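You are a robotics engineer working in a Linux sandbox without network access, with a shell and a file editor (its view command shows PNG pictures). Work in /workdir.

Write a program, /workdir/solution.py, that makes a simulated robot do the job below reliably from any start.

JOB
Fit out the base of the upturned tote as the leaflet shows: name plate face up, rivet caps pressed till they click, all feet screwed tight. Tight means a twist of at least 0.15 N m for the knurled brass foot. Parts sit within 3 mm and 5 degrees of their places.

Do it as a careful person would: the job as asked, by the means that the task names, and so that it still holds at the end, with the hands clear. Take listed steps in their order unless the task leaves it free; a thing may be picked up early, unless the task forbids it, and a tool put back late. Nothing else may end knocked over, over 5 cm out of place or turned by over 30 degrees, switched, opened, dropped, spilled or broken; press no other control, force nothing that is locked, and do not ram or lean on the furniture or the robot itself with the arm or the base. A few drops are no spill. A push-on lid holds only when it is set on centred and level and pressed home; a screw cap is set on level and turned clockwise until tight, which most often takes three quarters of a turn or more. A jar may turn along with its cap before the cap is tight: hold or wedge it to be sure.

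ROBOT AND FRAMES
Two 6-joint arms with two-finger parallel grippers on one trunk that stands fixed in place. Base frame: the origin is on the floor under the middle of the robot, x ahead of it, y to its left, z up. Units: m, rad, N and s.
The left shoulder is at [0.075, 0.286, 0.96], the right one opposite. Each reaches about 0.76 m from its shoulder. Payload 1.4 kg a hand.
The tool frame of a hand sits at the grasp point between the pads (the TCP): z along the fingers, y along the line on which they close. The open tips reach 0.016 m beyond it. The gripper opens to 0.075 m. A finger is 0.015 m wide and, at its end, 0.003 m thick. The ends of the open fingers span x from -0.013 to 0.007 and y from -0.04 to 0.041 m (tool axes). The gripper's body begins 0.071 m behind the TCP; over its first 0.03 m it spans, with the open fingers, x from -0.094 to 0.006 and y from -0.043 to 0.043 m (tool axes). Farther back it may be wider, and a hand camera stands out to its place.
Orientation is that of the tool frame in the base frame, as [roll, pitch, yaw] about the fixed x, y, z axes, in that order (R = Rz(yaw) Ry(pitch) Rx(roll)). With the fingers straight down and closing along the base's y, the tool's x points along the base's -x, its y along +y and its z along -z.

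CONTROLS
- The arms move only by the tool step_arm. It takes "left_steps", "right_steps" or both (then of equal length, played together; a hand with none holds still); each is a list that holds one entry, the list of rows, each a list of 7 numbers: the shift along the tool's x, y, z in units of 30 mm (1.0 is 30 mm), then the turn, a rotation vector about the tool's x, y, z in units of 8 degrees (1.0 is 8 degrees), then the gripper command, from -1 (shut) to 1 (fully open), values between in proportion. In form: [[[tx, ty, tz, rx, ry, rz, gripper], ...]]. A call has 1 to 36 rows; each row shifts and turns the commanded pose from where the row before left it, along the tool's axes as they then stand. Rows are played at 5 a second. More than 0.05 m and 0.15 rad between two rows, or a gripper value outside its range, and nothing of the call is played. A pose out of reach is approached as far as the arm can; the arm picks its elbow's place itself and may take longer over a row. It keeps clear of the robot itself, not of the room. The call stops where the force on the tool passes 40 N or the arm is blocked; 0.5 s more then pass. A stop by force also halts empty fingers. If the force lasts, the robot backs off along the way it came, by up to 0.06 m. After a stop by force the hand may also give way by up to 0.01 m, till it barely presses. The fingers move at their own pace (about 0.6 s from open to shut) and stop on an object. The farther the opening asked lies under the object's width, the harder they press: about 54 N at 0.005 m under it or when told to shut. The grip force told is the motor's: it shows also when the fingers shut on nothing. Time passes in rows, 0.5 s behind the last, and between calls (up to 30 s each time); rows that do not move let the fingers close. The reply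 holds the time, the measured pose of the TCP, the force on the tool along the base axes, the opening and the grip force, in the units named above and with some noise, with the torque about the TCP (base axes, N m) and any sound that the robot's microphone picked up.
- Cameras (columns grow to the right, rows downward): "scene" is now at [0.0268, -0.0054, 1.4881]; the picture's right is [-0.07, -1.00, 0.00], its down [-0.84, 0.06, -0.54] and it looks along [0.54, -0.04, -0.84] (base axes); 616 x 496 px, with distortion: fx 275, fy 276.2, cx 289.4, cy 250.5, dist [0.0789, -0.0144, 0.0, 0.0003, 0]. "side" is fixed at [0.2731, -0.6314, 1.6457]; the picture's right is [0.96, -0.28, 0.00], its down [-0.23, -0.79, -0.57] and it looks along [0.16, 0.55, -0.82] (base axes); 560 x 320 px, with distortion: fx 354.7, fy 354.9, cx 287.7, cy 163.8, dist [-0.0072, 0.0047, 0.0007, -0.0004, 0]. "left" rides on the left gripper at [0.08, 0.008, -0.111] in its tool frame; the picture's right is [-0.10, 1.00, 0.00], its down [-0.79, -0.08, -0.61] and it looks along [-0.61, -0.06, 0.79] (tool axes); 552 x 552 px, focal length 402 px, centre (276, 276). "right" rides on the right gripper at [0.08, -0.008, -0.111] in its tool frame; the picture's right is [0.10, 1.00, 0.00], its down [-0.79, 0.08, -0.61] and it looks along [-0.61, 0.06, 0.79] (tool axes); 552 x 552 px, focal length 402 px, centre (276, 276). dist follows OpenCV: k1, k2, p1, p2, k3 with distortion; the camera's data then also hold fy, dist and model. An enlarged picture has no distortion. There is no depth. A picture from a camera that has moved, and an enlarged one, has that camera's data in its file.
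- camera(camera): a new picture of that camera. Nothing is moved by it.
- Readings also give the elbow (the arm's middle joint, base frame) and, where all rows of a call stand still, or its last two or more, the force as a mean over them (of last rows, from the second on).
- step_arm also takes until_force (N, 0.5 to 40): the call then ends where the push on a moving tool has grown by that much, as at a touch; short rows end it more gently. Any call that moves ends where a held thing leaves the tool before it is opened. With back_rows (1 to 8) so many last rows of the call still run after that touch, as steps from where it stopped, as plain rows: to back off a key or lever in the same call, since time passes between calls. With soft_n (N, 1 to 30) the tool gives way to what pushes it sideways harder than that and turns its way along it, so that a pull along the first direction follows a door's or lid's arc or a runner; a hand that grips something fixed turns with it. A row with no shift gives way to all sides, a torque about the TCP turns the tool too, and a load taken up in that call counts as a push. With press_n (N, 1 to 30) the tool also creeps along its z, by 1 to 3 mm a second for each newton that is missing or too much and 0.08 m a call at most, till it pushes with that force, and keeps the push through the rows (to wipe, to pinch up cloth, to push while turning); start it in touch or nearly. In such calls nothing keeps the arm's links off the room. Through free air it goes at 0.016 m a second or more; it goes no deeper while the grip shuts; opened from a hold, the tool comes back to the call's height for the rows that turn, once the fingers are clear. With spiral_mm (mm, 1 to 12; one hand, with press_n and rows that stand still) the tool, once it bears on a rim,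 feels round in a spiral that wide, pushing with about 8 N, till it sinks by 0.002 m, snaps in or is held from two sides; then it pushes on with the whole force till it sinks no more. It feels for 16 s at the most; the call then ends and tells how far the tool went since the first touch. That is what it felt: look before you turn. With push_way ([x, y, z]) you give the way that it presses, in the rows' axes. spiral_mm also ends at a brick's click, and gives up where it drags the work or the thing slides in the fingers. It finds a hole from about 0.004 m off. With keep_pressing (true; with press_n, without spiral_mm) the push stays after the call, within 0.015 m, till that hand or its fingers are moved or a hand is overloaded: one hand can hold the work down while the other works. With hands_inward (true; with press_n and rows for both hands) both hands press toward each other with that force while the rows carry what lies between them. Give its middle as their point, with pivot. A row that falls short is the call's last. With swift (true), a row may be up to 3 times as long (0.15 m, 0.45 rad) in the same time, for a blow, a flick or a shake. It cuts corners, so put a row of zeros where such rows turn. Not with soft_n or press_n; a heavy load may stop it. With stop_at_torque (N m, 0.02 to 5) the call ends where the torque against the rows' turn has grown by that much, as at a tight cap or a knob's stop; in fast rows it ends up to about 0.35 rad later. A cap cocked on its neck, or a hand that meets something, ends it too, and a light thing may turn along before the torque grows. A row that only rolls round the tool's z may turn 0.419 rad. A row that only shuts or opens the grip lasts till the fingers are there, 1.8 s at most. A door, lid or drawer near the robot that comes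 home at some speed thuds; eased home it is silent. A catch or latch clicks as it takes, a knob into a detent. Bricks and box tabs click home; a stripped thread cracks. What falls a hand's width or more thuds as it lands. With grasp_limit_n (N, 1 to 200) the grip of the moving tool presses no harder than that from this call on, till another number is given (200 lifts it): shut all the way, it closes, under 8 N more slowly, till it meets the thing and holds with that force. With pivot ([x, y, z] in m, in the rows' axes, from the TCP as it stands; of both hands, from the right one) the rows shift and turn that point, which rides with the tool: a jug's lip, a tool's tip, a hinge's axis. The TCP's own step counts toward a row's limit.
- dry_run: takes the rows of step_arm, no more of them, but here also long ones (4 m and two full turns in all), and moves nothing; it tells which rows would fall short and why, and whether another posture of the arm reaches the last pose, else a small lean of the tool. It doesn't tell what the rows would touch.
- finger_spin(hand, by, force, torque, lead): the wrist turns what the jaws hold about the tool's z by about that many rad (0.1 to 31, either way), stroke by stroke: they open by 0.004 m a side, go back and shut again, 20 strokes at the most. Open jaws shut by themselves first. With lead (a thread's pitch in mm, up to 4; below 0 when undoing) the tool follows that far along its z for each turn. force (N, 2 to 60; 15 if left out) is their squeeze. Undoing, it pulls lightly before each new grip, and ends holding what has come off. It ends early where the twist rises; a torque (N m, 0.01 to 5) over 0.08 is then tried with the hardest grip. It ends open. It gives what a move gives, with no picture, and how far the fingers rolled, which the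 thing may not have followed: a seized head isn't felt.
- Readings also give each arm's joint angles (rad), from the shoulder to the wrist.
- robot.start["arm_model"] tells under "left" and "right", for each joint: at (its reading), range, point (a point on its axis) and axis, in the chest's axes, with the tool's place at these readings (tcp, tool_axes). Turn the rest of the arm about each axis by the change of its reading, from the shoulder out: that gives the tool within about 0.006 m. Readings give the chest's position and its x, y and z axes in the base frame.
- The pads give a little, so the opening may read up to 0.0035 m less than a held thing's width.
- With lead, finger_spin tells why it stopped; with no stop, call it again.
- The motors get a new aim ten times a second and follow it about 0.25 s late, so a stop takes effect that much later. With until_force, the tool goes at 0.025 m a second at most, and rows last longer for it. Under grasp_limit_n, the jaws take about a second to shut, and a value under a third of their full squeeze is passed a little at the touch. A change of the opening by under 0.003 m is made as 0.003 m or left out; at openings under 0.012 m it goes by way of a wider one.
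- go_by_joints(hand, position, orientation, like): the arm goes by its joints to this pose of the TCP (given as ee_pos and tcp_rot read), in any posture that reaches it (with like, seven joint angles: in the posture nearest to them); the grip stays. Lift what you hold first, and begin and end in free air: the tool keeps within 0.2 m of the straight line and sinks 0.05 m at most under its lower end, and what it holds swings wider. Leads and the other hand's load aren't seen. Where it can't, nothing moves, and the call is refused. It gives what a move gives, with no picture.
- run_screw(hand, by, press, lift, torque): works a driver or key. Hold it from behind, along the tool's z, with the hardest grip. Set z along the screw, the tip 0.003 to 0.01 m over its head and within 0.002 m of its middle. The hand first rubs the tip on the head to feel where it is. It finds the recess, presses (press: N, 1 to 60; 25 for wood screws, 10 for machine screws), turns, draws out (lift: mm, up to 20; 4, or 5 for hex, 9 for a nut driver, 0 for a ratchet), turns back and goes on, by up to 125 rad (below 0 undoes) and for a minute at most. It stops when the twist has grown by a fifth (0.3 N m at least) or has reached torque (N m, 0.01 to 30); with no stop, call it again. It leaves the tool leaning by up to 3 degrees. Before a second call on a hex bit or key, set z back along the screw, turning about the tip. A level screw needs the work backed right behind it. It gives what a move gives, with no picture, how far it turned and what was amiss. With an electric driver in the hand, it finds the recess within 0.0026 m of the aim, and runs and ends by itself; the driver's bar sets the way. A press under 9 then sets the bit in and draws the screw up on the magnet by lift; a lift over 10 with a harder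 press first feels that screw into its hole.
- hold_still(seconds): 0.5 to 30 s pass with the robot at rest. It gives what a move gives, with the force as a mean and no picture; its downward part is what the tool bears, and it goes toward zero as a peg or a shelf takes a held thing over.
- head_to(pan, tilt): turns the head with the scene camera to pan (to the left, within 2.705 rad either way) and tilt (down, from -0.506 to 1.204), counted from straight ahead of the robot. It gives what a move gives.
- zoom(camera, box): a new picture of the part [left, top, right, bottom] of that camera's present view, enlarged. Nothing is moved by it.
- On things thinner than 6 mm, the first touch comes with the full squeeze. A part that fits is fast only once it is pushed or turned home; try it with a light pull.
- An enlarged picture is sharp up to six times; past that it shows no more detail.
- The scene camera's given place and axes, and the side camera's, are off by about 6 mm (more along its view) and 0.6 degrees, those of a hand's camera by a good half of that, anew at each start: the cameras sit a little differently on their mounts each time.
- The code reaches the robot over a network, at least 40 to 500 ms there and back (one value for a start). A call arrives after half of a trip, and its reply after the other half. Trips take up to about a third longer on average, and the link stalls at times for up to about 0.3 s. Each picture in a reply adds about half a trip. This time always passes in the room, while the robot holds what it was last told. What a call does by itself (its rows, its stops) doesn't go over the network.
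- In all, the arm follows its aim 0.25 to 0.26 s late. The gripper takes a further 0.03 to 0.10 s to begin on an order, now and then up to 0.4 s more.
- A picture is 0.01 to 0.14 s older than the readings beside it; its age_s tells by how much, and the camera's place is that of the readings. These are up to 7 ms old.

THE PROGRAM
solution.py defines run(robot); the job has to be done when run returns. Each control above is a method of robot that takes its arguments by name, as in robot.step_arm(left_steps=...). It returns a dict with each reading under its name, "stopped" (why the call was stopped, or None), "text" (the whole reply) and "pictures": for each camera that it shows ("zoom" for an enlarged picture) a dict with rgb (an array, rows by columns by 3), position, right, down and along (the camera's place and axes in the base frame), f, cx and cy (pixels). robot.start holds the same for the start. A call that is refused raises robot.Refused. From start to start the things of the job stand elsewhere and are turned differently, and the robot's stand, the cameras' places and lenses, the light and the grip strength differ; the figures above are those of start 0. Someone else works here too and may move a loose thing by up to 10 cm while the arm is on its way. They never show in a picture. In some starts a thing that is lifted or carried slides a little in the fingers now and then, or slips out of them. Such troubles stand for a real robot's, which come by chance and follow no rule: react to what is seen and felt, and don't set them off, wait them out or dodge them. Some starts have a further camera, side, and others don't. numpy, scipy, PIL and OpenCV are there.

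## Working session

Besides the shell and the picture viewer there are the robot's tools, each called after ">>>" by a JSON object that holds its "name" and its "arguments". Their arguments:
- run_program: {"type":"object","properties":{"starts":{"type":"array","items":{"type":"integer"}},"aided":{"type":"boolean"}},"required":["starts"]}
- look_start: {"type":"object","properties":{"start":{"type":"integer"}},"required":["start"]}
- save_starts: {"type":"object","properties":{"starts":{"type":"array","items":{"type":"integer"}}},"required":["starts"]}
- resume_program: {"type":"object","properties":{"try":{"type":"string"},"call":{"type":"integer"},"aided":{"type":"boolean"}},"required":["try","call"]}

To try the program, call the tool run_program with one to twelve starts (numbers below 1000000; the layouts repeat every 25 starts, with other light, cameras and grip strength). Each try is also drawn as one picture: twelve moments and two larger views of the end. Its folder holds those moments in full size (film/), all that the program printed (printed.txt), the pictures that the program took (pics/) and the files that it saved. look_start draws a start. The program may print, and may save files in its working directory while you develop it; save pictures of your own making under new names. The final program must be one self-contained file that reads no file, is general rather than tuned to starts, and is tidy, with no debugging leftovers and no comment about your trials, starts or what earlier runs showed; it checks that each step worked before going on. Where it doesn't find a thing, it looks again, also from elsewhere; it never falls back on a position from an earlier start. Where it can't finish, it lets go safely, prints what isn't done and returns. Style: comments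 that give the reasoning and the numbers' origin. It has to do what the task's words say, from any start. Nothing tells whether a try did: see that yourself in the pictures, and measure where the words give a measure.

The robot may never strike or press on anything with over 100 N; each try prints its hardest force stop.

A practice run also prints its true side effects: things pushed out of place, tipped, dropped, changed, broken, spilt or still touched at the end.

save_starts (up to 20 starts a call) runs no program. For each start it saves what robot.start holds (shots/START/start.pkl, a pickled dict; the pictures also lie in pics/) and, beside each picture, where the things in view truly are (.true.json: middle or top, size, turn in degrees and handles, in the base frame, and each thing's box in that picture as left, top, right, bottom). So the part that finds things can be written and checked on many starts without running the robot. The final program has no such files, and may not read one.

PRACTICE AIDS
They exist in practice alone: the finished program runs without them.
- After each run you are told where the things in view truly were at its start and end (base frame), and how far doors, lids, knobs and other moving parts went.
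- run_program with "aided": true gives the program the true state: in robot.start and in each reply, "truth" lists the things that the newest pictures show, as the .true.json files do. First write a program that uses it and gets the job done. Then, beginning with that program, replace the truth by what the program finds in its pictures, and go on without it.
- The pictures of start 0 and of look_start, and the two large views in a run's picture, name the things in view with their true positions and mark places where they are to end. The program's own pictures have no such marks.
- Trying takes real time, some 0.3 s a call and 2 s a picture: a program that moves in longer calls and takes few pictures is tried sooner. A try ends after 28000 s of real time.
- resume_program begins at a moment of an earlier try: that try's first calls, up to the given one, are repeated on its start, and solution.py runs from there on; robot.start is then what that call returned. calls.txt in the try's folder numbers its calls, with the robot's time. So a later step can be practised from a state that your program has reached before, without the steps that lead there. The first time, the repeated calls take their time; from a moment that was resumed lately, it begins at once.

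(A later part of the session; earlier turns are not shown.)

```bash
cd /workdir && cat src/h_bench.py
```

```text
# ---------------------------------------------------------------------------------------------------------------
# What stands where, and which grips and stances there are
# ---------------------------------------------------------------------------------------------------------------
def box_round(kind, T, margin=0.002):
    """The upright box round a part."""
    level = flat(0, 0, 0, heading(T))
    corners = apply(inv(level) @ T, kind.corners)
    low, high = corners.min(0), corners.max(0)
    return box(level @ frame(p=(low + high) / 2), (high - low)[:2] / 2 + margin, low[2] - 0.01, high[2] + margin / 2)


def balls_round(kind, T):
    """Balls that cover a part."""
    reach = kind.half[0] - kind.half[1]
    centres = [(x, 0, kind.height / 2) for x in np.linspace(-reach, reach, 1 + int(reach / 0.008))]
    return np.c_[apply(T, centres), np.full(len(centres), kind.half[1] + 0.001)]


# The leaflet's steps in their order, with the seats on the tote. A foot's seat is where it sits before it is turned.
STEPS = {PLATE: [frame()], CAP: [frame(p=post + PLATE.height * UP) for post in POSTS],
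         RUNNER: [frame(p=(0, stud[1], 0)) for stud in STUDS[:2]], FOOT: [frame(p=stud + 0.0085 * UP) for stud in STUDS]}


class Bench:
    def __init__(self):
        self.board = None               # level frame, x along the board's length
        self.tote = None                # a Thing
        self.reserved = []              # boxes round the place that the tote is to be moved to
        self.loose = []                 # Things
        self.fitted = []                # (kind, pose on the tote)
        self.unfinished = False         # whether the last of these has yet to be pressed or screwed home

    def inside_board(self, p):
        """How far a point lies inside the board's edge."""
        return float((BOARD_HALF - np.abs(apply(inv(self.board), p)[:2])).min())

    def pins(self):
        return [(STUD, frame(p=p)) for p in STUDS] + [(POST, frame(p=p)) for p in POSTS]

    def landmarks(self):
        """The round things whose places on the tote are known: its bare pins, and finished caps and feet."""
        bare = [pin for pin in self.pins() if all(norm((pin[1] - at)[:2, 3]) > 0.01 for kind, at in self.fitted if kind.round)]
        return bare + [(kind, at) for kind, at in self.fitted[:len(self.fitted) - self.unfinished] if kind.round]

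    def tote_boxes(self, T, fitted):
        return ([box(T, PLINTH_HALF + 0.002, 0.7, PLINTH_Z), box(T, HANDLES_HALF, 0.7, HANDLES_Z),
                 box(T, TOTE_HALF + (0.002, 0.004), 0.7, T[2, 3])]
                + [box_round(kind, T @ at, 0.001) for kind, at in self.pins() + fitted])

    def fixtures(self):
        return [box(self.board @ frame(p=(x, y, 0)), half, 0.7, top) for x, y, half, top in FIXTURES]

    def small_boxes(self, without=None):
        return self.fixtures() + [box_round(part.kind, part.T) for part in self.loose if part is not without]

    def boxes(self, without=None, tote=True):
        """What is in a hand's way. One part may be left out: a loose one, or a fitted one by its pose."""
        if self.tote is None:           # till the bench has been seen, nothing on it is taken to be higher than the tote
            return FENCE + [box(flat(0.5, 0, 0, 0), (1, 1), 0.5, TOTE_Z + 0.02)]
        return (FENCE + [box(flat(0.5, 0, 0, 0), (1, 1), 0.5, TABLE_Z), box(self.board, BOARD_HALF, 0.5, BOARD_Z)]
                + self.tote_boxes(self.tote.T, [entry for entry in self.fitted if entry[1] is not without]) * tote
                + self.small_boxes(without))

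    def missing(self):
        """The kinds of which not all parts have been found."""
        found = [part.kind for part in self.loose] + [kind for kind, _ in self.fitted]
        return [kind for kind, seats in STEPS.items() if found.count(kind) < len(seats)]

    def taken(self, p):
        """Whether a point lies in a part that is already known, or in a pin."""
        known = [(part.kind, part.T) for part in self.loose]
        known += [(kind, self.tote.T @ at) for kind, at in self.pins() + self.fitted]
        return any(gap(np.r_[p, 0][None], [box_round(kind, T, 0.002)]) < 0.002 for kind, T in known)

    def postures(self, kind, T):
        """How a part seen near T may lie, as (orientation, height of what it lies on, doubt of tilt, doubt of spin)."""
        inside = self.inside_board(T[:3, 3])
        floors = [TOTE_Z] if T[2, 3] > 0.85 else [BOARD_Z] * (inside > -0.008) + [TABLE_Z] * (inside < 0.002)
        if not kind.round:
            R, on_slats = rot_z(heading(T)), gap(balls_round(kind, T), self.fixtures()) < -0.004
            levels = [REST_Z] if on_slats else floors + [TOTE_Z + pin.height for pin in (POST, STUD) if TOTE_Z in floors]
            # Or one end is propped up by about 12 mm: on a slat, a pin, the plinth or the board's edge.
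            return ([(R, level, 0.01, 0.03) for level in levels]
                    + [(R @ rot([0, way * 0.006 / kind.half[0], 0]), floor, 0.06, 0.03) for floor in floors for way in (1, -1)])
        postures = [(rot([turn, 0, 0]), floor, 0.006, 0.0) for floor in floors for turn in (0, np.pi)]
        postures += [(rot_z(yaw) @ rot([0, tilt, 0]), floors[0], 0.04, 0.2)     # on its side, or on its shoulder
                     for yaw in YAWS[::3] for tilt in rad([90, 116 if kind is FOOT else 127])]
        if -0.02 < inside < 0.006:      # with one side on the board and the other on the table, a foot leans by 33 degrees
            p = apply(inv(self.board), T[:3, 3])
            axis = np.argmin(BOARD_HALF - np.abs(p[:2]))
            postures.append((rot(np.cross(UP, self.board[:3, axis]) * np.sign(p[axis]) * rad(33)), TABLE_Z, 0.08, 0.08))
        return postures

    def recognise(self, kind, view, near, known=False):
        """(evidence, Thing) for the posture that best suits a picture of a part whose middle is expected at near. Some
        postures have the same outline; among those, the nearest to the expected one wins. If that is known from a better
        view, it takes clear evidence to overrule it."""
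        eye, expected = view.T[:3, 3], near[:3, 2]

        def onto(T, floor):
            # Mostly along the line of sight; but in a flat view a millimetre of height would make many of distance.
            ray, up = unit(apply(T, (0, 0, kind.height / 2)) - eye), floor - lowest(kind, T)
            share = 1 / (1 + (0.5 / ray[2]) ** 2)
            return shifted(T, up * (share * ray / ray[2] + (1 - share) * UP))

        results = []
        for reach in (0.014, 0.006):    # the second round starts from the best of the first
            for R, floor, tilt, spin in self.postures(kind, near):
                part = Thing(kind, onto(frame(R, near[:3, 3] - R[:, 2] * kind.height / 2), floor), reach / 2, 0.003, tilt, spin)
                T, _, share = fit_outline(kind, view, part.T, part.covariance, reach)
                level, afloat = tilt < 0.02, lowest(kind, T) - floor
                if kind.round:
                    score = evidence(kind, view, T) + 0.25 * max(0.0, T[:3, 2] @ expected) ** 2 - (afloat / 0.015) ** 2
                    # The end of a slat has the outline of a cap that lies on its shoulder, but not its colour.
                    core = apply(T, (0, 0, kind.height / 2)) + ring(kind.half[0] / 2, 0) @ view.T[:3, :3].T
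                    score -= ((T[2, 2] - R[2, 2]) / 0.35) ** 2 + 0.6 * (tinge(kind, view, core) < 0.3)
                else:
                    score = 2.2 * share - (0.9 + (afloat / 0.015) ** 2 if level else 1.0 + (afloat / 0.006) ** 2)
                R = T[:3, :3] if not level else R if kind.round else rot_z(heading(T))
                part = Thing(kind, onto(frame(R, T[:3, 3]), floor), 0.001, 0.0005 + abs(afloat) / 2, tilt / 2, spin / 4)
                results.append((score, part))
            best = max(results, key=lambda result: result[0] + 0.4 * known * max(0.0, result[1].T[:3, 2] @ expected) ** 8)
            near = best[1].T @ frame(p=(0, 0, kind.height / 2))
        return best


HOVER = 0.028                           # every grip and every placing is come down to from this much higher
CLEAR = 0.005                           # between each open finger and the part
LEANS = rad(np.arange(-35, 46, 5))      # beyond these the finger rail or the camera would touch what the part lies on
YAWS = rad(np.arange(-180, 180, 10))


def opening(kind):
    return 2 * (kind.half[1] + CLEAR)


def lean_cost(lean):
    """Leaning costs a little, and more once the camera's view gets too flat to show distance well."""
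    return 0.3 * abs(lean) + 4 * max(0.0, lean - rad(25)) ** 2 + 4 * max(0.0, -lean - rad(20)) ** 2


def lean_in_hand(H):
    """The lean that the hand must have for a part that lies at H in it to be upright."""
    return float(np.arctan2(-H[0, 2], -H[2, 2]))


def lowest(kind, T):
    return float(apply(T, kind.corners)[:, 2].min())


def round_grip(kind, T, R):
    """Where a hand turned as R grips a round part at T: with the part's straight side as far inside the pads as can be,
    while the fingertips stay 1.5 mm off the floor and would not keep the part from being stood on its underside."""
    middle = apply(T, (0, 0, kind.band / 2))
    x, deep = np.meshgrid(np.arange(-0.005, 0.0061, 0.00025), np.arange(0.0005, 0.0051, 0.00025))
    limits = [(-R[2], middle[2] - lowest(kind, T) - 0.0015 - abs(R[2, 1]) * (opening(kind) / 2 + 0.003))]
    if -0.4 < T[2, 2] < 0.9:
        limits.append((-R.T @ T[:3, 2], kind.band / 2 + 0.0015))
    beyond = np.max([(side - x) * down[0] + deep * down[2] - room for down, room in limits for side in (-0.006, 0.007)], 0)
    best = np.argmax(np.minimum(0.007 - x, x + 0.006) * deep - np.maximum(beyond, 0))
    return frame(R, middle - R @ vec(x.flat[best], 0, TIP_Z - deep.flat[best]))


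def squared(kind, H):
    """How a part at H comes to lie when the pads close on it: midway between them and, if round, square to them."""
    middle = frame(p=(0.0 if kind.round else inv(H)[0, 3], 0, kind.band / 2))
    M = H @ middle
    turn = rot(np.cross(H[:3, 2], unit(H[:3, 2] * (1, 0, 1)))) if kind.round else np.eye(3)
    return frame(turn @ M[:3, :3], M[:3, 3] * (1, 0, 1)) @ inv(middle)


def slab_grip(kind, R, offset, under):
    """The tool in the frame of a plate or runner: its higher fingertip reaches that far under the underside."""
    corner = vec(np.interp(-R[2, 0], (-0.25, 0.25), (-0.006, 0.007)), 0, TIP_Z)
    dip = min((R @ vec(x, 0, TIP_Z))[2] for x in (-0.006, 0.007))
    p = vec(offset, 0, 0) - R @ corner
    return frame(R, (p[0], p[1], -under - dip - kind.half[1] * abs(R[2, 1])))


def strain(arm, P, width, boxes):
    """The cost of working at the tool pose P, come down to from above: infinite if out of reach or room, else it grows
    with a nearly straight elbow, a joint near its end, earlier setbacks there, and things close by. The fingertips may
    brush what is below."""
    q = arm.solve(P, margin=0.06)
    if q is None or gap(arm_hull(arm, q, width, caution=0.06) + (0, 0, 0.0015, 0), boxes) < 0:
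        return np.inf
    over = arm.solve(shifted(P, HOVER * UP), q)
    # Going by the motors' readings, the controls keep the hand's axis 77 mm from the robot's deck, and the camera 45 mm.
    body = [(-0.044, 0, z) for z in (-0.03, -0.09, -0.15)] + [(0.083, 0, -0.113)]
    body = np.c_[apply(arm.chain(q)[0], body), [0.085] * 3 + [0.055]]
    if over is None or gap(body, FENCE[:1]) < 0:
        return np.inf
    to_end = np.minimum(q - arm.limits[0], arm.limits[1] - q)[[3, 4, 5]].min()
    setbacks = sum(norm(unnudge(inv(P) @ other) / np.repeat((0.08, 0.5), 3)) < 1 for other in arm.setbacks)
    return (1.5 * max(0.0, 0.95 - min(q[2], over[2])) + 2 * max(0.0, 0.25 - to_end) + 0.7 * setbacks
            + 0.4 * (gap(arm_hull(arm, q, width, caution=0.15), boxes) < 0))


def cheapest(options, cost):
    """(total cost, option) of the best of the options (own cost, option), or (inf, None)."""
    best = (np.inf, None)
    for own, option in sorted(options, key=lambda entry: entry[0]):
        if own >= best[0]:
            break
        total = own + cost(*option)
        if total < best[0]:
            best = (total, option)
    return best


def on_floor(kind, P, floor):
    """The tool pose P, raised if need be for the open fingertips to stay 1 mm over the floor; and by how much."""
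    reach = opening(kind) / 2 + 0.003
    short = max(0.0, floor + 0.001 - apply(P, [(x, y, TIP_Z) for x in (-0.006, 0.007) for y in (-reach, reach)])[:, 2].min())
    return shifted(P, short * UP), short


def seat_stance(arm, kind, H, seat, tote, boxes):
    """(cost, pose on the tote) for setting a part that lies at H in the hand onto its seat, turned as is easiest."""
    if abs(lean_in_hand(H)) > rad(48):
        return np.inf, None
    turns = YAWS if kind.round else (0.0, np.pi)
    rolls = (0.0,) if kind.round else rad([0, -5, 5])       # the holes are wide enough for a slab to go on a little askew

    def cost(S):
        P, short = on_floor(kind, tote @ S @ inv(H), tote[2, 3])
        return np.inf if short > 0.0065 else 60 * short + strain(arm, P, opening(kind), boxes)

    # Parts fit either way round, but the name reads as in the leaflet if the plate is not turned about.
    total, option = cheapest([(3 * abs(roll) + (kind is PLATE and turn > 0), (seat @ frame(rot_z(turn) @ rot([roll, 0, 0])),))
                              for turn in turns for roll in rolls], cost)
    return total + lean_cost(lean_in_hand(H)), option and option[0]


def grips(kind, T):
    """(cost, grip) of the ways to take a part that lies at T. A grip gives the tool's pose for the part's pose."""
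    if kind.round:
        for yaw, lean, tilt in itertools.product(YAWS, LEANS, rad([0, -10, 10])):      # tilting gains 4 cm of room
            R = attitude(yaw, lean, tilt)
            askew = abs(R[:, 1] @ T[:3, 2])         # the pads want the part's axis square to their closing line
            if askew < (0.3 if abs(T[2, 2]) > 0.7 else 0.15):
                yield lean_cost(lean) + 4 * askew + 4 * abs(tilt), functools.partial(round_grip, kind, R=R)
        return
    floor = max([TABLE_Z] + [z for z in (BOARD_Z, TOTE_Z) if z < lowest(kind, T) + 0.003])
    # A runner is best taken somewhat toward the camera's end, which brings that end and its hole into the picture.
    offsets = ({0.035: 0.0, 0.065: 0.4, 0.0: 0.6, -0.035: 0.9, -0.065: 1.2, 0.088: 1.4, -0.088: 1.8} if kind is RUNNER
               else {0.0: 0.0, 0.028: 1.5, -0.028: 1.5})
    for back, (offset, cost) in itertools.product((0, np.pi), offsets.items()):
        x = -offset * np.cos(back)
        under = min(0.0025, apply(T, (x, 0, 0))[2] - floor - 0.0005)
        for lean, tilt in itertools.product(LEANS, rad([0, -5, 5, -10, 10] if under > 0.002 else [0])):
            G = slab_grip(kind, attitude(back, lean, tilt), x, under)
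            yield cost + lean_cost(lean) + 4 * abs(tilt), lambda T, G=G: T @ G


def stroke(arm, foot, boxes):
    """(cost, lean, first yaw, last yaw) of the best clockwise stroke on a foot; the longer and more upright the better."""
    azimuth = np.arctan2(*(foot[:3, 3] - arm.base)[1::-1])
    yaws = azimuth + YAWS[::-1]
    best = (np.inf, None, None, None)
    for lean in sorted(LEANS[4:-1], key=abs):
        if lean_cost(lean) + 1 > best[0]:
            break
        G = inv(foot) @ round_grip(FOOT, foot, attitude(0, lean))
        costs = np.array([strain(arm, foot @ frame(rot_z(yaw)) @ G, opening(FOOT), boxes) for yaw in yaws])
        for first, steps in itertools.product(range(len(yaws)), range(3, 16)):
            if first + steps < len(yaws):
                cost = lean_cost(lean) + np.sqrt(15 / steps) + costs[first:first + steps + 1].max()
                best = min(best, (cost, lean, yaws[first], yaws[first + steps]), key=lambda entry: entry[0])
    return best


class Plan:
    """The best way to get a part to a seat: straight there, or first to a free spot on the mat. That serves to pass it to
    the other arm, to take it anew at a better lean, and to turn it over, since the hand can lean through 80 degrees
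    between taking and setting down: from upside down onto its side, and from its side onto its underside."""
    DETOUR = 1.5                        # the cost of setting a part down and taking it again

    def __init__(self, boxes, bench, part, seat):
        self.boxes, self.bench, self.part, self.kind, self.seat = boxes, bench, part, part.kind, seat
        self.known = {}

    def recall(self, work, arm, H):
        key = work.__name__, arm, round(lean_in_hand(H) / rad(2.5)) if self.kind.round else H.round(3).tobytes()
            self.known[key] = work(arm, H)
        return self.known[key][0]

    def seating(self, arm, H):
        return seat_stance(arm, self.kind, H, self.seat, self.bench.tote.T, self.boxes[arm])

    def taking(self, T, onward):
        """(cost, (arm, grip)) of the best way to take the part at T and go on with it."""
        def cost(arm, grip):
            P = grip(T)
            own = strain(arm, P, opening(self.kind), self.boxes[arm])
            return own + self.recall(onward, arm, squared(self.kind, inv(P) @ T)) if np.isfinite(own) else own

        near = [arm for arm in self.boxes if norm((T[:3, 3] - arm.base)[:2]) < 0.67 + self.kind.half[0]]
        return cheapest([(own, (arm, grip)) for own, grip in grips(self.kind, T) for arm in near], cost)

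    def spots(self, arm):
        """(cost from there on, pose) of some roomy places on the mat, in easy reach of an arm and of the one nearest to
        the seat. Reach is easiest at 0.36 m."""
        if arm in self.known:
            return self.known[arm]
        bench, kind = self.bench, self.kind
        things = bench.tote_boxes(bench.tote.T, []) + bench.reserved + bench.small_boxes(self.part)
        nearest = min(self.boxes, key=lambda other: norm(other.base - (bench.tote.T @ self.seat)[:3, 3]))
        places = []
        for x, y, yaw in itertools.product(np.arange(-0.33, 0.34, 0.03), np.arange(-0.12, 0.13, 0.03),
                                           [0.0] if kind.round else rad(np.arange(-75, 91, 15))):
            T = bench.board @ flat(x, y, 0, yaw)
            balls = balls_round(kind, T)
            borne = balls[len(balls) // 5:len(balls) - len(balls) // 5, :3]     # a slab's ends may overhang the board
            room = min(gap(balls, things), 0.03 + min(bench.inside_board(p) for p in borne) - kind.half[1])
            if room > 0.035 or not kind.round and room > 0.012:
                awkward = sum(abs(norm((T[:3, 3] - either.base)[:2]) - 0.36) for either in (arm, nearest))
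                places.append((3 * awkward + 10 * max(0.0, 0.08 - room), T))
        chosen = self.known[arm] = []
        for own, T in sorted(places, key=lambda place: place[0]):
            if len(chosen) < 7 and all(norm(unnudge(inv(T) @ other) * (1, 1, 1, 0, 0, 0.1)) > 0.05 for _, other in chosen):
                chosen.append((own / 3 + self.taking(T, self.seating)[0], T))
        return chosen

    def resting(self, arm, H):
        """(cost, the part's pose) for setting it down."""
        kind, options = self.kind, []

        def cost(S, again):
            P, short = on_floor(kind, S @ inv(H), BOARD_Z)
            if short > 0.006:
                return np.inf
            total = 100 * short + strain(arm, P, opening(kind), self.boxes[arm])
            if again is not None and np.isfinite(total):
                total += min(2.0, strain(arm, round_grip(kind, S, again), opening(kind), self.boxes[arm]))
            return total

        for onward, spot in self.spots(arm):
            if not kind.round:
                options += [(onward, (spot @ flat(0, 0, 0, turn), None)) for turn in (0, np.pi)]
                continue
            for lean in LEANS:
                tilt = wrap(lean - lean_in_hand(H))
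                # It tips into a steady posture. From about 110 degrees on, its heavy top takes it all the way over.
                quarters = int(abs(tilt) > rad(45)) + int(abs(tilt) > rad(107))
                own = onward + 0.2 * lean_cost(lean) + 2 * abs(abs(tilt) - quarters * np.pi / 2) + 1.5 * self.DETOUR * quarters
                own += 10 * max(0.0, abs(tilt) - rad(100)) * (quarters == 1)
                for yaw in YAWS[::2]:
                    S = frame(attitude(yaw, lean) @ H[:3, :3], spot[:3, 3])
                    again = attitude(yaw, LEANS[-1 if tilt > 0 else 0]) if quarters else None
                    options.append((own, (shifted(S, (BOARD_Z - lowest(kind, S)) * UP), again)))
        total, option = cheapest(options, cost)
        return self.DETOUR + total, option and option[0]

    def going_on(self, arm, H):
        """(cost, (whether to the seat, pose on the tote or on the mat)) for a part that lies at H in the hand."""
        cost, S = self.seating(arm, H)
        detour = self.resting(arm, H) if cost > self.DETOUR + 1 else (np.inf, None)
        return (cost, (True, S)) if cost <= detour[0] else (detour[0], (False, detour[1]))
```

```bash
cd /workdir && cat src/i_survey.py
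```

```text
# ---------------------------------------------------------------------------------------------------------------
# Finding the bench, and calibrating on it
# ---------------------------------------------------------------------------------------------------------------
HEAD_POSES = ((-0.1, 1.0), (0.1, 1.1), (-0.25, 0.9))    # pan and tilt from which the scene camera takes in the bench


def corners_of(T, half):
    return apply(T, [(x * half[0], y * half[1], 0) for x in (-1, 1) for y in (-1, 1)])


class Survey(Hands):
    def enlarge(self, whole, points):
        """An enlarged picture from the scene camera round some points. Whole is its plain picture."""
        uv, size = whole.project(points), vec(*whole.light.shape[::-1])
        return self.look("scene", [*np.clip(uv.min(0), 0, size - 20), *np.clip(uv.max(0), 20, size)])

    def learn_cast(self, camera, view):
        """The mat's colour, against what it is without a cast."""
        grid = np.stack(np.meshgrid(np.arange(-0.33, 0.33, 0.01), np.arange(-0.12, 0.12, 0.01), [0.0]), -1)[:, :, 0]
        uv = view.project(apply(self.calibration.place(0), grid))
        blue, yellow, hidden = (view.sample(image.astype(np.float32), uv) for image in (view.blue, view.yellow, view.hidden))
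        shown = hidden == 0
        if camera not in self.casts and shown.sum() > 100:
            mat = shown & (blue > np.percentile(blue[shown], 85) - 0.12)
            self.casts[camera] = np.median(blue[mat]) - 0.25, np.median(yellow[mat]) - 0.04
            view.balance(self.casts[camera])

    def take_places(self):
        self.bench.board, self.bench.tote = self.calibration.place(0), Thing(None, self.calibration.place(1))

    def overview(self, pan, tilt):
        for arm in self.arms.values():
            self.park(arm)
        self.call("head_to", pan=pan, tilt=tilt)
        return self.look("scene")

    def tote_near(self, whole, T):
        """The tote's pose if its seam shows near T, or None. Across the tote, the search stops short of the second seam.
        The whole seam gives 104 marks, and 70 of them show past the runners; a chance fit has about 30."""
        view = self.enlarge(whole, corners_of(T, TOTE_HALF + 0.04))
        starts = [(x, y, 0) for y in (0, 0.008, -0.008) for x in (0, 0.014, -0.014)]
        fits = [SEAM.fit(view, inv(view.T) @ T @ frame(p=start), 0.012) for start in starts]
        fits = [(len(SEAM.marks(view, fit[0], 0.002, 0.01)), view.T @ fit[0]) for fit in fits if fit and fit[2] >= 3]
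        fits = [(marks - 1000 * abs(T[2, 3] - TOTE_Z), T) for marks, T in fits if marks > 45]
        if not fits:
            return None
        _, T = max(fits, key=lambda fit: fit[0])
        return flat(*view.on_level(view.project(T[:3, 3]), TOTE_Z), heading(T))

    def tote_anywhere(self, whole):
        """The same for the best patch of leather. That takes in the tote's upper band, so it is centred 11 mm lower."""
        leather = np.clip((-whole.blue - 0.55) / 0.25, 0, 1)
        _, patch = next(patches(whole, leather, TOTE_Z - 0.011, TOTE_HALF + 0.003, 0.003))
        return self.tote_near(whole, shifted(patch, 0.011 * UP))

    def find_bench(self):
        """Finds the mat and the tote with the scene camera: first as patches of colour, then by their edges."""
        calibration = self.calibration
        for pan, tilt in HEAD_POSES:
            whole = self.overview(pan, tilt)
            blue = patches(whole, np.clip((whole.blue + 0.4) / 0.5, 0, 1), BOARD_Z, MAT_HALF, 0.004)
            mat = next(T for _, T in blue if T[0, 3] > 0.28)        # any nearer, it would lie on the robot's bluish deck
            calibration.places[0] = mat[0, 3], mat[1, 3], heading(mat)
            self.learn_cast("scene", whole)
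            tote = self.tote_anywhere(whole)
            if tote is None:
                continue
            calibration.places[1] = tote[0, 3], tote[1, 3], heading(tote)
            calibration.views = []
            calibration.measure(self.enlarge(whole, corners_of(mat, MAT_HALF + 0.03)), 0.02, 0)
            calibration.measure(self.enlarge(whole, corners_of(tote, TOTE_HALF + 0.03)), 0, 0.012)
            self.note("bench", [(fit[0], fit[3]) for view in calibration.views for fit in view.fits], calibration.places.copy())
            if all(view.fits and view.fits[0][3] >= 3 for view in calibration.views):
                calibration.update()
                return self.take_places()
        raise Trouble("the board or the tote cannot be found")

    def find_tote(self):
        """Looks whether the tote is still in its place, and if not, where it is now. Returns the plain picture."""
        before = self.bench.tote.T
        for pan, tilt in HEAD_POSES:
            whole = self.overview(pan, tilt)
            T = self.tote_near(whole, before)
            T = self.tote_anywhere(whole) if T is None else T
            if T is not None:
                self.bench.tote = Thing(None, flat(*T[:3, 3], heading(before) + wrap(heading(T) - heading(before), np.pi)))
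                self.last_eye = None
                return whole
        raise Trouble("the tote cannot be found")

    def stances(self):
        """(arm, joint angles, camera's pose) drawn from all over the arms' reach, to choose views from."""
        draw, stances = np.random.default_rng(0).uniform, []
        for arm in list(self.arms.values()) * 2500:
            radius, inward, z, yaw, lean = draw((0.16, -0.5, 0.80, -2.2, -0.45), (0.62, 1.1, 1.06, 2.2, 0.8))
            azimuth = -np.sign(arm.base[1]) * inward
            P = frame(attitude(azimuth + yaw, lean), (*(arm.base[:2] + radius * rot_z(azimuth)[:2, 0]), z))
            q = arm.solve(P, margin=0.12)
            if q is not None:
                stances.append((arm, q, P @ arm.camera_in_tool))
        return stances

    def in_sight(self, cameras, points):
        """For each pose of a hand's camera and each point: whether it shows, from no flatter than 30 degrees. The open
        fingers and their rail hide what lies under 0.17 of the focal length above the picture's middle, but for a gap."""
        rays = points - cameras[:, None, :3, 3]
        x, y, z = np.moveaxis(rays @ cameras[:, :3, :3], -1, 0)
        free = (np.abs(x) < 0.62 * z) & (y > -0.62 * z) & (y < np.where(np.abs(x) < 0.17 * z, 0.3, -0.17) * z)
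        steep = -rays[..., 2] > 0.5 * np.linalg.norm(rays, axis=-1)
        return free & steep & ~behind_tote(self.bench.tote.T, cameras[:, :3, 3], points)

    def go_to_view(self, merits):
        """Takes the best stance that is clear of everything, and returns its arm and its place in the list."""
        for i in np.argsort(-merits)[:300]:
            arm, q, _ = self.stances[i]
            if np.isfinite(merits[i]) and gap(arm_hull(arm, q, JAW_OPEN), self.obstacles(arm)) > 0.025:
                if plan_route(arm, q, self.obstacles(arm), JAW_OPEN) is not None:
                    self.travel(arm, q)
                    self.jaws(arm, JAW_OPEN)
                    return arm, i
        return None, None

    def viewpoints(self, arm):
        """Stances well clear of everything, each with what its views of the mat and the seam would tell of the arm."""
        boxes, options = self.obstacles(arm), []
        for _, q, camera in [stance for stance in self.stances if stance[0] is arm][:900]:
            if q[2] < 0.7 or gap(arm_hull(arm, q, JAW_OPEN), boxes) < 0.05:
                continue
            eye, J, told = camera[:3, 3], Calibration.sensitivity(stance_at(arm, q), camera), []
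            for i, target in enumerate(Calibration.TARGETS):
                points = apply(self.calibration.place(i), target.points[:, 1:])
                X = apply(inv(camera), points)
                marks = np.c_[target.points[:, 0], X[:, :2] / X[:, 2:]][self.in_sight(camera[None], points)[0]]
                told.append(J.T @ target.information(marks, inv(camera) @ self.calibration.place(i), arm.lens[0]) @ J)
            rays = apply(camera @ inv(arm.camera_in_tool), [TIP_CORNER + (0, y, 0) for y in (-0.05, 0.05)]) - eye
            ground, face = (eye + rays * (z - eye[2]) / np.minimum(rays[:, 2:], -1e-3) for z in (TABLE_Z, TOTE_Z))
            on_leather = (np.abs(apply(inv(self.bench.tote.T), face)[:, :2]) < TOTE_HALF - 0.01).all(1)
            on_wood = [self.bench.inside_board(p) < -0.02 and 0.25 < p[0] < 0.7 and -0.6 < p[1] < 0.4 for p in ground]
            if (on_leather | on_wood & ~behind_tote(self.bench.tote.T, eye[None], ground)[0]).all():
                told[1] += np.diag([0] * 10 + [1e7] * 3 + [0] * 3)      # the fingertips will show, to 0.3 mm
            options.append((q, told[0], told[0] + told[1]))
        return options

    def calibration_view(self, arm, options):
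        """Looks from the stance that tells most. The first three go by the mat alone, since the tote has a second seam
        2 cm under the first, which an arm that is 5 degrees off would mistake for it."""
        calibration = self.calibration
        early, columns = len(calibration.views_of(arm)) < 3, calibration.COLUMNS[arm.hand]
        doubt = calibration.covariance[columns, columns]
        gains = [np.linalg.slogdet(np.eye(16) + doubt @ option[1 if early else 2])[1] for option in options]
        self.travel(arm, options.pop(int(np.argmax(gains)))[0])
        self.call("hold_still", seconds=0.5)
        view = self.look(arm.hand)
        self.learn_cast(arm.hand, view)
        rays = fingertips(view, inv(arm.camera_in_tool), arm.width)
        if rays is not None:
            calibration.tips.append((arm, arm.width, rays))
        calibration.measure(view, *((0.025, 0) if early else (0.02, 0.01)))
        calibration.update()
        self.note("view", [(fit[0], fit[3]) for fit in view.fits], rays is not None, round(norm((arm.error - Arm.PRIOR) / Arm.SPREAD), 1))

    def calibrate(self, arm):
        """Takes eight views, or more till the fingertips have shown, and begins anew if a wrong edge has misled it. A sound
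        error is about 4 spreads long, as 16 terms of one spread make it, and lets a view show three sides on average."""
        calibration, options = self.calibration, self.viewpoints(arm)
        self.jaws(arm, JAW_OPEN)
        for _ in range(50):
            try:
                self.calibration_view(arm, options)
            except Trouble:
                continue
            views = calibration.views_of(arm)
            if norm((arm.error - Arm.PRIOR) / Arm.SPREAD) > 7:
                calibration.forget(arm)
            elif len(views) >= (8 if any(tip[0] is arm for tip in calibration.tips) else 14):
                calibration.refine()
                if sum(fit[3] for view in views for fit in view.fits) >= 2 * len(views):
                    return self.take_places()
                calibration.forget(arm)
        raise Trouble(f"the {arm.hand} arm cannot be calibrated")

    def clues(self, view):
        """(contrast, kind, pose) of the patches in a picture that have the colour and size of a missing part."""
        bench, clues = self.bench, []
        for kind in bench.missing():
            image = cv2.morphologyEx(kind.likeness(view.blue, view.yellow).astype(np.float32), cv2.MORPH_OPEN, np.ones((3, 3)))
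            if kind is CAP:             # the label has a cap's colour, so it is blanked out and looked over if all else fails
                label = view.project(corners_of(bench.board @ LABEL, LABEL_HALF + 0.002))
                cv2.fillConvexPoly(image, cv2.convexHull(label.round().astype(np.int32)), 0)
                clues += [(0.33, CAP, bench.board @ LABEL @ frame(p=(x, 0, CAP.height / 2))) for x in (-0.036, -0.012, 0.012, 0.036)]
            for floor in (BOARD_Z if kind.round else REST_Z, TOTE_Z):
                found = patches(view, image, floor + kind.height / 2, kind.half * (0.7 if kind.round else 0.95),
                                0.0015 if kind.round else 0.003)
                for contrast, T in itertools.islice(itertools.takewhile(lambda patch: patch[0] > 0.2, found), 30):
                    x, y, _ = apply(inv(bench.board), T[:3, 3])
                    over_tote = (np.abs(apply(inv(bench.tote.T), T[:3, 3])[:2]) < TOTE_HALF).all()
                    if (over_tote if floor == TOTE_Z else abs(x) < 0.5 and -0.215 < y < 0.24
                            and not behind_tote(bench.tote.T, view.T[None, :3, 3], T[None, :3, 3]).any()):
                        clues.append((contrast, kind, T))
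        return clues

    def merits(self, kind, T):
        """How well each stance shows a part at T: wholly, from close by and at a slant. And the directions of sight."""
        cameras = np.array([camera for _, _, camera in self.stances])
        rays = T[:3, 3] - cameras[:, :3, 3]
        distance = np.linalg.norm(rays, axis=1)
        merits = (-5 * np.abs(distance - 0.15 - kind.half[0] / 2) - np.abs(rays[:, 2] / distance + 0.75)
                  - [0.1 * np.abs(q - arm.q).max() for arm, q, _ in self.stances])
        for margin, worth in ((0.008, np.inf), (0.025, 0.4)):       # it may not lie quite where it is expected
            merits[~self.in_sight(cameras, corners_of(T, kind.half + margin)).all(1)] -= worth
        return merits, rays / distance[:, None]

    def inspect(self, kind, T):
        """Looks closely at a place where a part's middle may lie, from a second side if in doubt."""
        merits, sights = self.merits(kind, shifted(T, -kind.height / 2 * UP))
        best = (-1.0, None)
        for _ in range(2):
            arm, i = self.go_to_view(merits)
            if arm is None:
                break
            result = self.identify(arm, kind, T)
            self.note("inspect", kind.name, arm.hand, round(result[0], 2), result[1].T[:3, 3], round(np.degrees(result[1].tilt)))
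            best = max(best, result, key=lambda result: result[0])
            if not 0.1 < best[0] < 0.9:
                break
            merits += np.minimum(np.linalg.norm(sights - sights[i], axis=1), 0.6)
        if best[0] > 0.6 and not self.bench.taken(best[1].middle):
            self.bench.loose.append(best[1])

    def search(self):
        """Looks for the missing parts: with the scene camera, then with the hands where the tote has hidden the most.
        The longer a part stays missing, the fainter the clues that are followed up."""
        bench, cameras = self.bench, np.array([camera for _, _, camera in self.stances])
        view = self.enlarge(self.find_tote(), corners_of(bench.board, BOARD_HALF + 0.08))
        grid = apply(bench.board, list(itertools.product(np.arange(-0.46, 0.47, 0.02), np.arange(-0.2, 0.23, 0.02), [0.003])))
        unseen = np.array([1.0 if bench.inside_board(p) > -0.04 else 0.2 for p in grid])
        unseen *= np.where(behind_tote(bench.tote.T, view.T[None, :3, 3], grid)[0], 1, 0.03)
        clues, tried, shown = [], [], None
        for least in (0.42, 0.42, 0.42, 0.36, 0.36, 0.3, 0.3, 0.25, 0.25, 0.2):
            clues += self.clues(view)
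            for contrast, kind, T in sorted(clues, key=lambda clue: -clue[0]):
                fresh = all(other is not kind or norm(T[:2, 3] - p) > 0.012 or contrast > was + 0.15 for was, other, p in tried)
                if contrast > least and kind in bench.missing() and fresh and not bench.taken(T[:3, 3]):
                    tried.append((contrast, kind, T[:2, 3]))
                    self.inspect(kind, T)
            if not bench.missing():
                return
            if shown is None:
                shown = np.vstack([self.in_sight(some, grid) & (np.linalg.norm(grid - some[:, None, :3, 3], axis=-1) < 0.42)
                                   for some in np.array_split(cameras, 20)])
            arm, i = self.go_to_view(shown @ unseen)
            if arm is None:
                return
            self.note("search", arm.hand, round(shown[i] @ unseen, 1), round(shown.any(0) @ unseen, 1))
            unseen *= np.where(shown[i], 0.1, 1)
            view = self.look(arm.hand)
```

```bash
cd /workdir && python3 - <<'E'
import re,glob,ast
for f in sorted(glob.glob('runs/052_start*/notes.txt')):
    L=[l for l in open(f) if re.match(r'\d+ view',l)]
    out=[]
    for l in L:
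        m=re.match(r'(\d+) view (\[.*\]) (\w+) ([\d.]+)',l)
        fits=ast.literal_eval(m.group(2))
        out.append(f"{sum(x[1] for x in fits)}{'t' if m.group(3)=='True' else ''}")
    print(f.split('/')[1],len(L),' '.join(out))
E
cat src/e_rig.py; sed -n 120,237p src/d_arm.py
```

```text
052_start25 16 3 3 3 2t 3 4 2t 4 3 3 3 5t 3 6t 6 6
052_start26 16 3 3 3 2 4 2t 5t 5t 3 3t 3 5 6 6t 5 6
052_start27 16 3 3 3 2t 6 4 3t 5 3 3 3 5 5 4 3 1t
052_start28 16 3 3 2 1t 6 6 5 2 3 3 3 5 4t 2t 6t 4
052_start29 16 3 3 3 5 2t 6 5 2t 3 3 3 6 4 5t 7 5
052_start30 16 3 2 3 2t 4 3 4 1t 3 3 3t 6 5 4 7 3
052_start31 16 3 3t 3 5 5 3 6 4 3 2 2 4t 6 5 6 5
052_start32 16 3 3 3 4t 5 5 5 3t 3 3 3 6 6t 5t 5 5t
052_start33 36 3 3 2 2 1 2 1 2 2 1 2 1 2 1 2 3 3 2 1 2 3 6 2 1 1 2 1 1 3 3 2 5t 5 6 4t 4
052_start34 16 3 3t 3 5 5t 4t 4 4 3 2 2 6 4 4t 7 5
052_start35 16 3 3 3 5 4 2 4t 5 3 3 3 4 5t 5 6 6
052_start38 16 3 3t 2 2 5 2 1 5 3 3 3 4t 1t 5 4 2


# ---------------------------------------------------------------------------------------------------------------
# The robot's controls
# ---------------------------------------------------------------------------------------------------------------
class Rig:
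    """Thin layer over the robot: keeps the arms' readings, turns poses into rows, and gives calibrated views."""

    def __init__(self, robot):
        self.robot = robot
        pictures = {hand: robot.start["pictures"].get(hand) or robot.camera(camera=hand)["pictures"][hand] for hand in HANDS}
        self.arms = {hand: Arm(robot.start, hand, View(pictures[hand])) for hand in HANDS}
        self.calibration = Calibration(self.arms)
        self.casts = {}                 # each camera's colour cast, once it has seen the mat
        self.snapped = False            # set by the sound of a cap going home

    def call(self, control, **arguments):
        reply = getattr(self.robot, control)(**arguments)
        sounds = "".join(reply["text"].lower().split("heard")[1:])
        self.snapped = self.snapped or "snap" in sounds or "click" in sounds
        for arm in self.arms.values():
            if arm.hand + "_ee_pos" in reply:
                arm.take_readings(reply)
        return reply

    def play(self, arm, path, jaws=None, **options):
        """Steps the commanded pose as the path steps from its first pose. Returns why it stopped, or None."""
        rows = []
        for i in range(1, len(path)):
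            step = unnudge(inv(path[i - 1]) @ path[i])
            arm.jaw = arm.jaw if jaws is None else jaws[i - 1]
            rows.append([*map(float, step[:3] / 0.03), *map(float, step[3:] / rad(8)), 2 * float(arm.jaw) / JAW_OPEN - 1])
        for i in range(0, len(rows), 36):
            stopped = self.call("step_arm", **{arm.hand + "_steps": [rows[i:i + 36]]}, **options)["stopped"]
            if stopped:                 # this sets the command back to where the arm is
                arm.command, arm.lead = None, np.zeros(6)
                return stopped
        return None

    def follow(self, arm, path, step=0.048, turn=0.145, **options):
        """Plays a path of joint angles. Each joint's command leads by its friction, the way that it has last turned."""
        poses = []
        for before, q in zip(path[:1] + path, path):
            arm.lead = np.clip(arm.lead + 8 * (q - before), -arm.FRICTION, arm.FRICTION)
            P = arm.chain(q + arm.lead)[0]
            poses += line(poses[-1], P, step, turn)[1:] if poses else [P]
        return self.play(arm, poses, **options)

    def look(self, camera, box=None):
        if box is None:
            view = View(self.robot.camera(camera=camera)["pictures"][camera])
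        else:
            view = View(self.robot.zoom(camera=camera, box=[int(b) for b in box])["pictures"]["zoom"])
        view.balance(self.casts.get(camera, (0, 0)))
        view.stance = None
        if camera in self.arms:
            arm = self.arms[camera]
            view.told = arm.read @ arm.mount    # the place given with the picture strays from the readings by some mm
            view.stance = stance_at(arm, arm.q, arm.way)
            view.hidden = finger_mask(view, inv(arm.camera_in_tool), arm.width)
        view.T = self.calibration.camera(view)
        return view


def line(A, B, step=0.03, turn=0.12):
    """Poses from A to B, both included, with the TCP on a straight line."""
    shift, spin = B[:3, 3] - A[:3, 3], rotvec(A[:3, :3].T @ B[:3, :3])
    n = max(1, int(np.ceil(max(norm(shift) / step, norm(spin) / turn) - 1e-9)))
    return [frame(A[:3, :3] @ rot(spin * i / n), A[:3, 3] + shift * i / n) for i in range(n + 1)]
            tool, points, axes = self.chain(q + offset)
            miss = np.r_[T[:3, 3] - self.stray - tool[:3, 3], 0.3 * cv2.Rodrigues(T[:3, :3] @ tool[:3, :3].T)[0].ravel()]
            if norm(miss) < 3e-5:
                return q
            if i > 4 and norm(miss) > 0.93 * last:
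                return None
            last = norm(miss)
            J = np.vstack([np.cross(axes, tool[:3, 3] - points).T, 0.3 * axes.T])
            step = np.linalg.solve(J.T @ J + 1e-6 * np.eye(6), J.T @ miss)
            q = np.clip(q + step * min(1.0, 0.5 / np.abs(step).max()), low, high)
        return None


def stance_at(arm, q, way=0.0):
    """What the error of a hand's camera depends on."""
    return arm, arm.error_map(q, way), q


class Calibration:
    """Fits both arms' errors, the scene camera's error and the places of the mat and the tote to all views of them and
    of the fingertips. Both are level rectangles of known size, so a view of either gives the camera's pose against it.

    The unknowns, in order: 16 for each arm, 6 for the scene camera, and x, y and yaw for the mat and for the tote.
    """
    TARGETS = (MAT, SEAM)
    SPREAD = np.r_[Arm.SPREAD, Arm.SPREAD, 0.005, 0.005, 0.012, rad([0.5] * 3), [0.05, 0.05, 0.2] * 2]
    COLUMNS = {"left": slice(0, 16), "right": slice(16, 32)}

    def __init__(self, arms):
        self.arms = arms
        self.scene = np.zeros(6)
        self.places = np.zeros((2, 3))
        self.covariance = np.diag(self.SPREAD ** 2)
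        self.views = []
        self.tips = []

    def place(self, i):
        x, y, yaw = self.places[i]
        return flat(x, y, self.TARGETS[i].z, yaw)

    def camera(self, view):
        """The true pose of a picture's camera."""
        if view.stance is None:
            return view.told @ nudge(self.scene)
        arm, B, q = view.stance
        tool = shifted(arm.chain(q + B @ arm.error[:10])[0], arm.stray)
        return tool @ inv(arm.chain(q)[0]) @ view.told @ nudge(arm.error[10:])

    @staticmethod
    def sensitivity(stance, camera):
        """How a hand's camera moves, in its own axes, with each of the arm's error terms."""
        arm, B, q = stance
        _, points, axes = arm.chain(q + B @ arm.error[:10])
        return np.c_[adjoint(inv(camera)) @ np.vstack([np.cross(points, axes).T, axes.T]) @ B, np.eye(6)]

    def measure(self, view, *reaches):
        """Finds the mat and the seam in a picture, each within its reach of where it should be (0: not at all)."""
        view.T, view.fits = self.camera(view), []
        for i, reach in enumerate(reaches):
            C = aim_at_mat(view, self.place(0), self.place(1)) if reach > 0.02 else inv(view.T) @ self.place(i)
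            fit = reach and self.TARGETS[i].fit(view, C, reach)
            if fit:
                view.fits.append((i, *fit))
        if view not in self.views:
            self.views.append(view)

    def views_of(self, arm):
        return [view for view in self.views if view.stance and view.stance[0] is arm]

    def forget(self, arm):
        self.views = [view for view in self.views if view not in self.views_of(arm)]
        self.tips = [tip for tip in self.tips if tip[0] is not arm]
        arm.error = Arm.PRIOR.copy()
        self.update()

    def refine(self):
        """Measures all views again, close to where the sides are now expected."""
        for reach in (0.008, 0.004):
            for view in self.views:
                self.measure(view, reach * 1.5, reach)
            self.update()

    def update(self):
        """Three Gauss-Newton rounds. A view that fits badly counts for little."""
        prior = np.r_[Arm.PRIOR, Arm.PRIOR, np.zeros(6), self.places.ravel()]
        z = np.r_[self.arms["left"].error, self.arms["right"].error, self.scene, self.places.ravel()]
        for slack in (400, 100, 25):
            rows, misses = [], []
            for view in self.views:
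                view.T = self.camera(view)
                for i, C, information, _ in view.fits:
                    x, y, _ = self.places[i]
                    J = np.zeros((6, len(z)))
                    J[:, 38 + 3 * i:41 + 3 * i] = adjoint(inv(view.T)) @ np.array(
                        [[1, 0, 0, 0, 0, 0], [0, 1, 0, 0, 0, 0], [y, -x, 0, 0, 0, 1]], float).T
                    if view.stance is None:
                        J[:, 32:38] = -np.eye(6)
                    else:
                        J[:, self.COLUMNS[view.stance[0].hand]] = -self.sensitivity(view.stance, view.T)
                    weight = np.linalg.cholesky(information).T
                    rows.append(weight @ J)
                    misses.append(weight @ unnudge(inv(view.T) @ self.place(i) @ inv(C)))
            for arm, width, rays in self.tips:
                for side, ray in zip((-1, 1), rays):
                    X = apply(inv(arm.camera_in_tool), TIP_CORNER * (1, side, 1) + (0, side * width / 2, 0))
                    across = np.c_[np.eye(2), -ray[:2]] / 0.00015
                    J = np.zeros((2, len(z)))
                    J[:, self.COLUMNS[arm.hand]][:, 10:] = across @ np.c_[-np.eye(3), np.cross(X, np.eye(3)).T]
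                    rows.append(J)
                    misses.append(across @ X)
            trust = [1 / np.sqrt(1 + norm(miss) ** 2 / slack) for miss in misses]
            J = np.vstack([np.diag(1 / self.SPREAD)] + [t * row for t, row in zip(trust, rows)])
            miss = np.concatenate([(z - prior) / self.SPREAD] + [t * miss for t, miss in zip(trust, misses)])
            self.covariance = np.linalg.inv(J.T @ J)
            z = z - self.covariance @ J.T @ miss
            for hand, columns in self.COLUMNS.items():
                self.arms[hand].error = z[columns]
            self.scene, self.places = z[32:38], z[38:].reshape(2, 3)
```

```bash
cd /workdir && ls runs/052_start33/pics | grep png | head -50 | tr '\n' ' '; cat tmp/sheet.py; grep -n "def fingertips" -A48 src/c_view.py
```

```text
000_left.png 000_right.png 000_scene.png 000_side.png 005_scene.png 006_zoom.png 007_zoom.png 008_zoom.png 015_left.png 019_left.png 023_left.png 027_left.png 031_left.png 035_left.png 038_left.png 042_left.png 046_left.png 050_left.png 054_left.png 058_left.png 062_left.png 066_left.png 070_left.png 074_left.png 079_left.png 084_left.png 088_left.png 091_left.png 095_left.png 098_left.png 102_left.png 105_left.png 109_left.png 112_left.png 116_left.png 119_left.png 125_right.png 129_right.png 132_right.png 136_right.png 139_right.png 142_right.png 146_right.png 149_right.png 153_scene.png 154_zoom.png 155_zoom.png 159_left.png 165_right.png 170_left.png import sys,glob,cv2,numpy as np,os
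run,a,b=sys.argv[1],int(sys.argv[2]),int(sys.argv[3]); w=int(sys.argv[4]) if len(sys.argv)>4 else 190
fs=sorted(glob.glob(f'/workdir/runs/{run}/pics/*.png'),key=lambda f:int(os.path.basename(f).split('_')[0]))
ims=[]
for f in fs:
    n=int(os.path.basename(f).split('_')[0])
    if a<=n<=b:
        im=cv2.resize(cv2.imread(f),(w,w),interpolation=cv2.INTER_AREA); cv2.putText(im,os.path.basename(f)[:-4],(3,14),0,.45,(0,255,255),1); ims.append(im)
k=1520//w
while len(ims)%k: ims.append(ims[0]*0)
cv2.imwrite('/workdir/tmp/o.png',np.vstack([np.hstack(ims[i:i+k]) for i in range(0,len(ims),k)]))
188:def fingertips(view, M, width):
189-    """Rays to the corners of both fingertips, or None unless both stand dark against plain wood or leather."""
190-    rays = []
191-    for side in (-1, 1):
192-        u, v = view.pixels(apply(M, TIP_CORNER * (1, side, 1) + (0, side * width / 2, 0))).round().astype(int)
193-        patch = view.rgb[v - 28:v + 36, u - 30:u + 30, 0].astype(np.float32)
194-        patch = cv2.resize(cv2.GaussianBlur(patch, (0, 0), 0.5), None, fx=8, fy=8, interpolation=cv2.INTER_CUBIC)
195-        finger, ground = np.percentile(patch, (4, 60))
196-        dark = cv2.morphologyEx((patch < (finger + ground) / 2).astype(np.uint8), cv2.MORPH_OPEN, np.ones((9, 9)))
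197-        _, labels = cv2.connectedComponents(dark)
198-        if ground < 1.7 * finger or not labels[-1].any():
199-            return None
200-        rows, columns = np.nonzero(labels == np.bincount(labels[-1][labels[-1] > 0]).argmax())
201-        top, middle = rows.min(), int(columns[rows < rows.min() + 16].mean())
202-        if top < 56 or not 56 < middle < patch.shape[1] - 56 or top > len(patch) - 56 or (rows < top + 24).sum() > 1400:
203-            return None
204-        beyond = patch[top - 56:top - 20, middle - 56:middle + 56]
205-        if beyond.min() < 0.75 * beyond.max() or view.blue[v - 28 + (top - 36) // 8, u - 30 + middle // 8] > -0.25:
206-            return None
207-        # The edge lies halfway between the brightness of the finger and that of the ground just beyond it.
208-        window = patch[top - 32:top + 48, middle - 48:middle + 48]
209-        rows, columns = np.nonzero(window < (np.median(beyond) + np.percentile(window, 5)) / 2)
210-        tip = vec(middle - 48 + columns[rows < rows.min() + 16].mean() + 0.5, top - 32 + rows.min()) / 8 - 0.5
211-        rays.append(view.rays(tip + (u - 30, v - 28)))
212-    return np.array(rays)
213-
214-
215-def patches(view, image, z, half, pitch):
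216-    """Yields (contrast, pose) of the level rectangles at the height z that stand out most in a map, best first. The
217-    contrast is taken against the most similar of the four neighbouring strips, so that corners and bands count little."""
218-    middle, reach = vec(0.45, -0.07, z), 0.62
219-    grid = middle + np.stack(np.meshgrid(*[np.arange(-reach, reach, pitch)] * 2, [0.0]), -1)[:, :, 0]
220-    uv = np.where(apply(inv(view.T), grid)[..., 2:] > 0.03, view.project(grid), -9)
221-    level = np.nan_to_num(view.sample(np.where(view.hidden, 0, image).astype(np.float32), uv))
222-    (a, b), rim = np.round(half / pitch).astype(int), int(np.ceil((0.003 + 0.1 * half[1]) / pitch))
223-    best, yaws = np.full(level.shape, -np.inf), np.zeros(level.shape)
224-    for yaw in np.arange(-180, 0, 2) if a > b else [0]:
225-        turn = cv2.getRotationMatrix2D((reach / pitch,) * 2, float(yaw), 1)
226-        turned = cv2.warpAffine(level, turn, level.shape)
227-        sides, ends = cv2.blur(turned, (2 * a + 1, 2 * rim + 1)), cv2.blur(turned, (2 * rim + 1, 2 * b + 1))
228-        around = np.max([np.roll(strips, way * (n + rim + 2), axis) for way in (-1, 1)
229-                         for strips, n, axis in ((sides, b, 0), (ends, a, 1))], 0)
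230-        contrast = cv2.warpAffine(cv2.blur(turned, (2 * a + 1, 2 * b + 1)) - around, turn, level.shape, flags=cv2.WARP_INVERSE_MAP)
231-        yaws, best = np.where(contrast > best, rad(yaw), yaws), np.maximum(contrast, best)
232-    best[(np.abs(grid - middle)[..., :2] > (0.35, 0.6 - half[0])).any(-1)] = -np.inf
233-    while True:
234-        at = np.unravel_index(best.argmax(), best.shape)
235-        T = flat(*grid[at], yaws[at])
236-        yield best[at], T
```

```bash
cd /workdir && python3 tmp/sheet.py 052_start33 15 119 215
```

```text
(no output)
```

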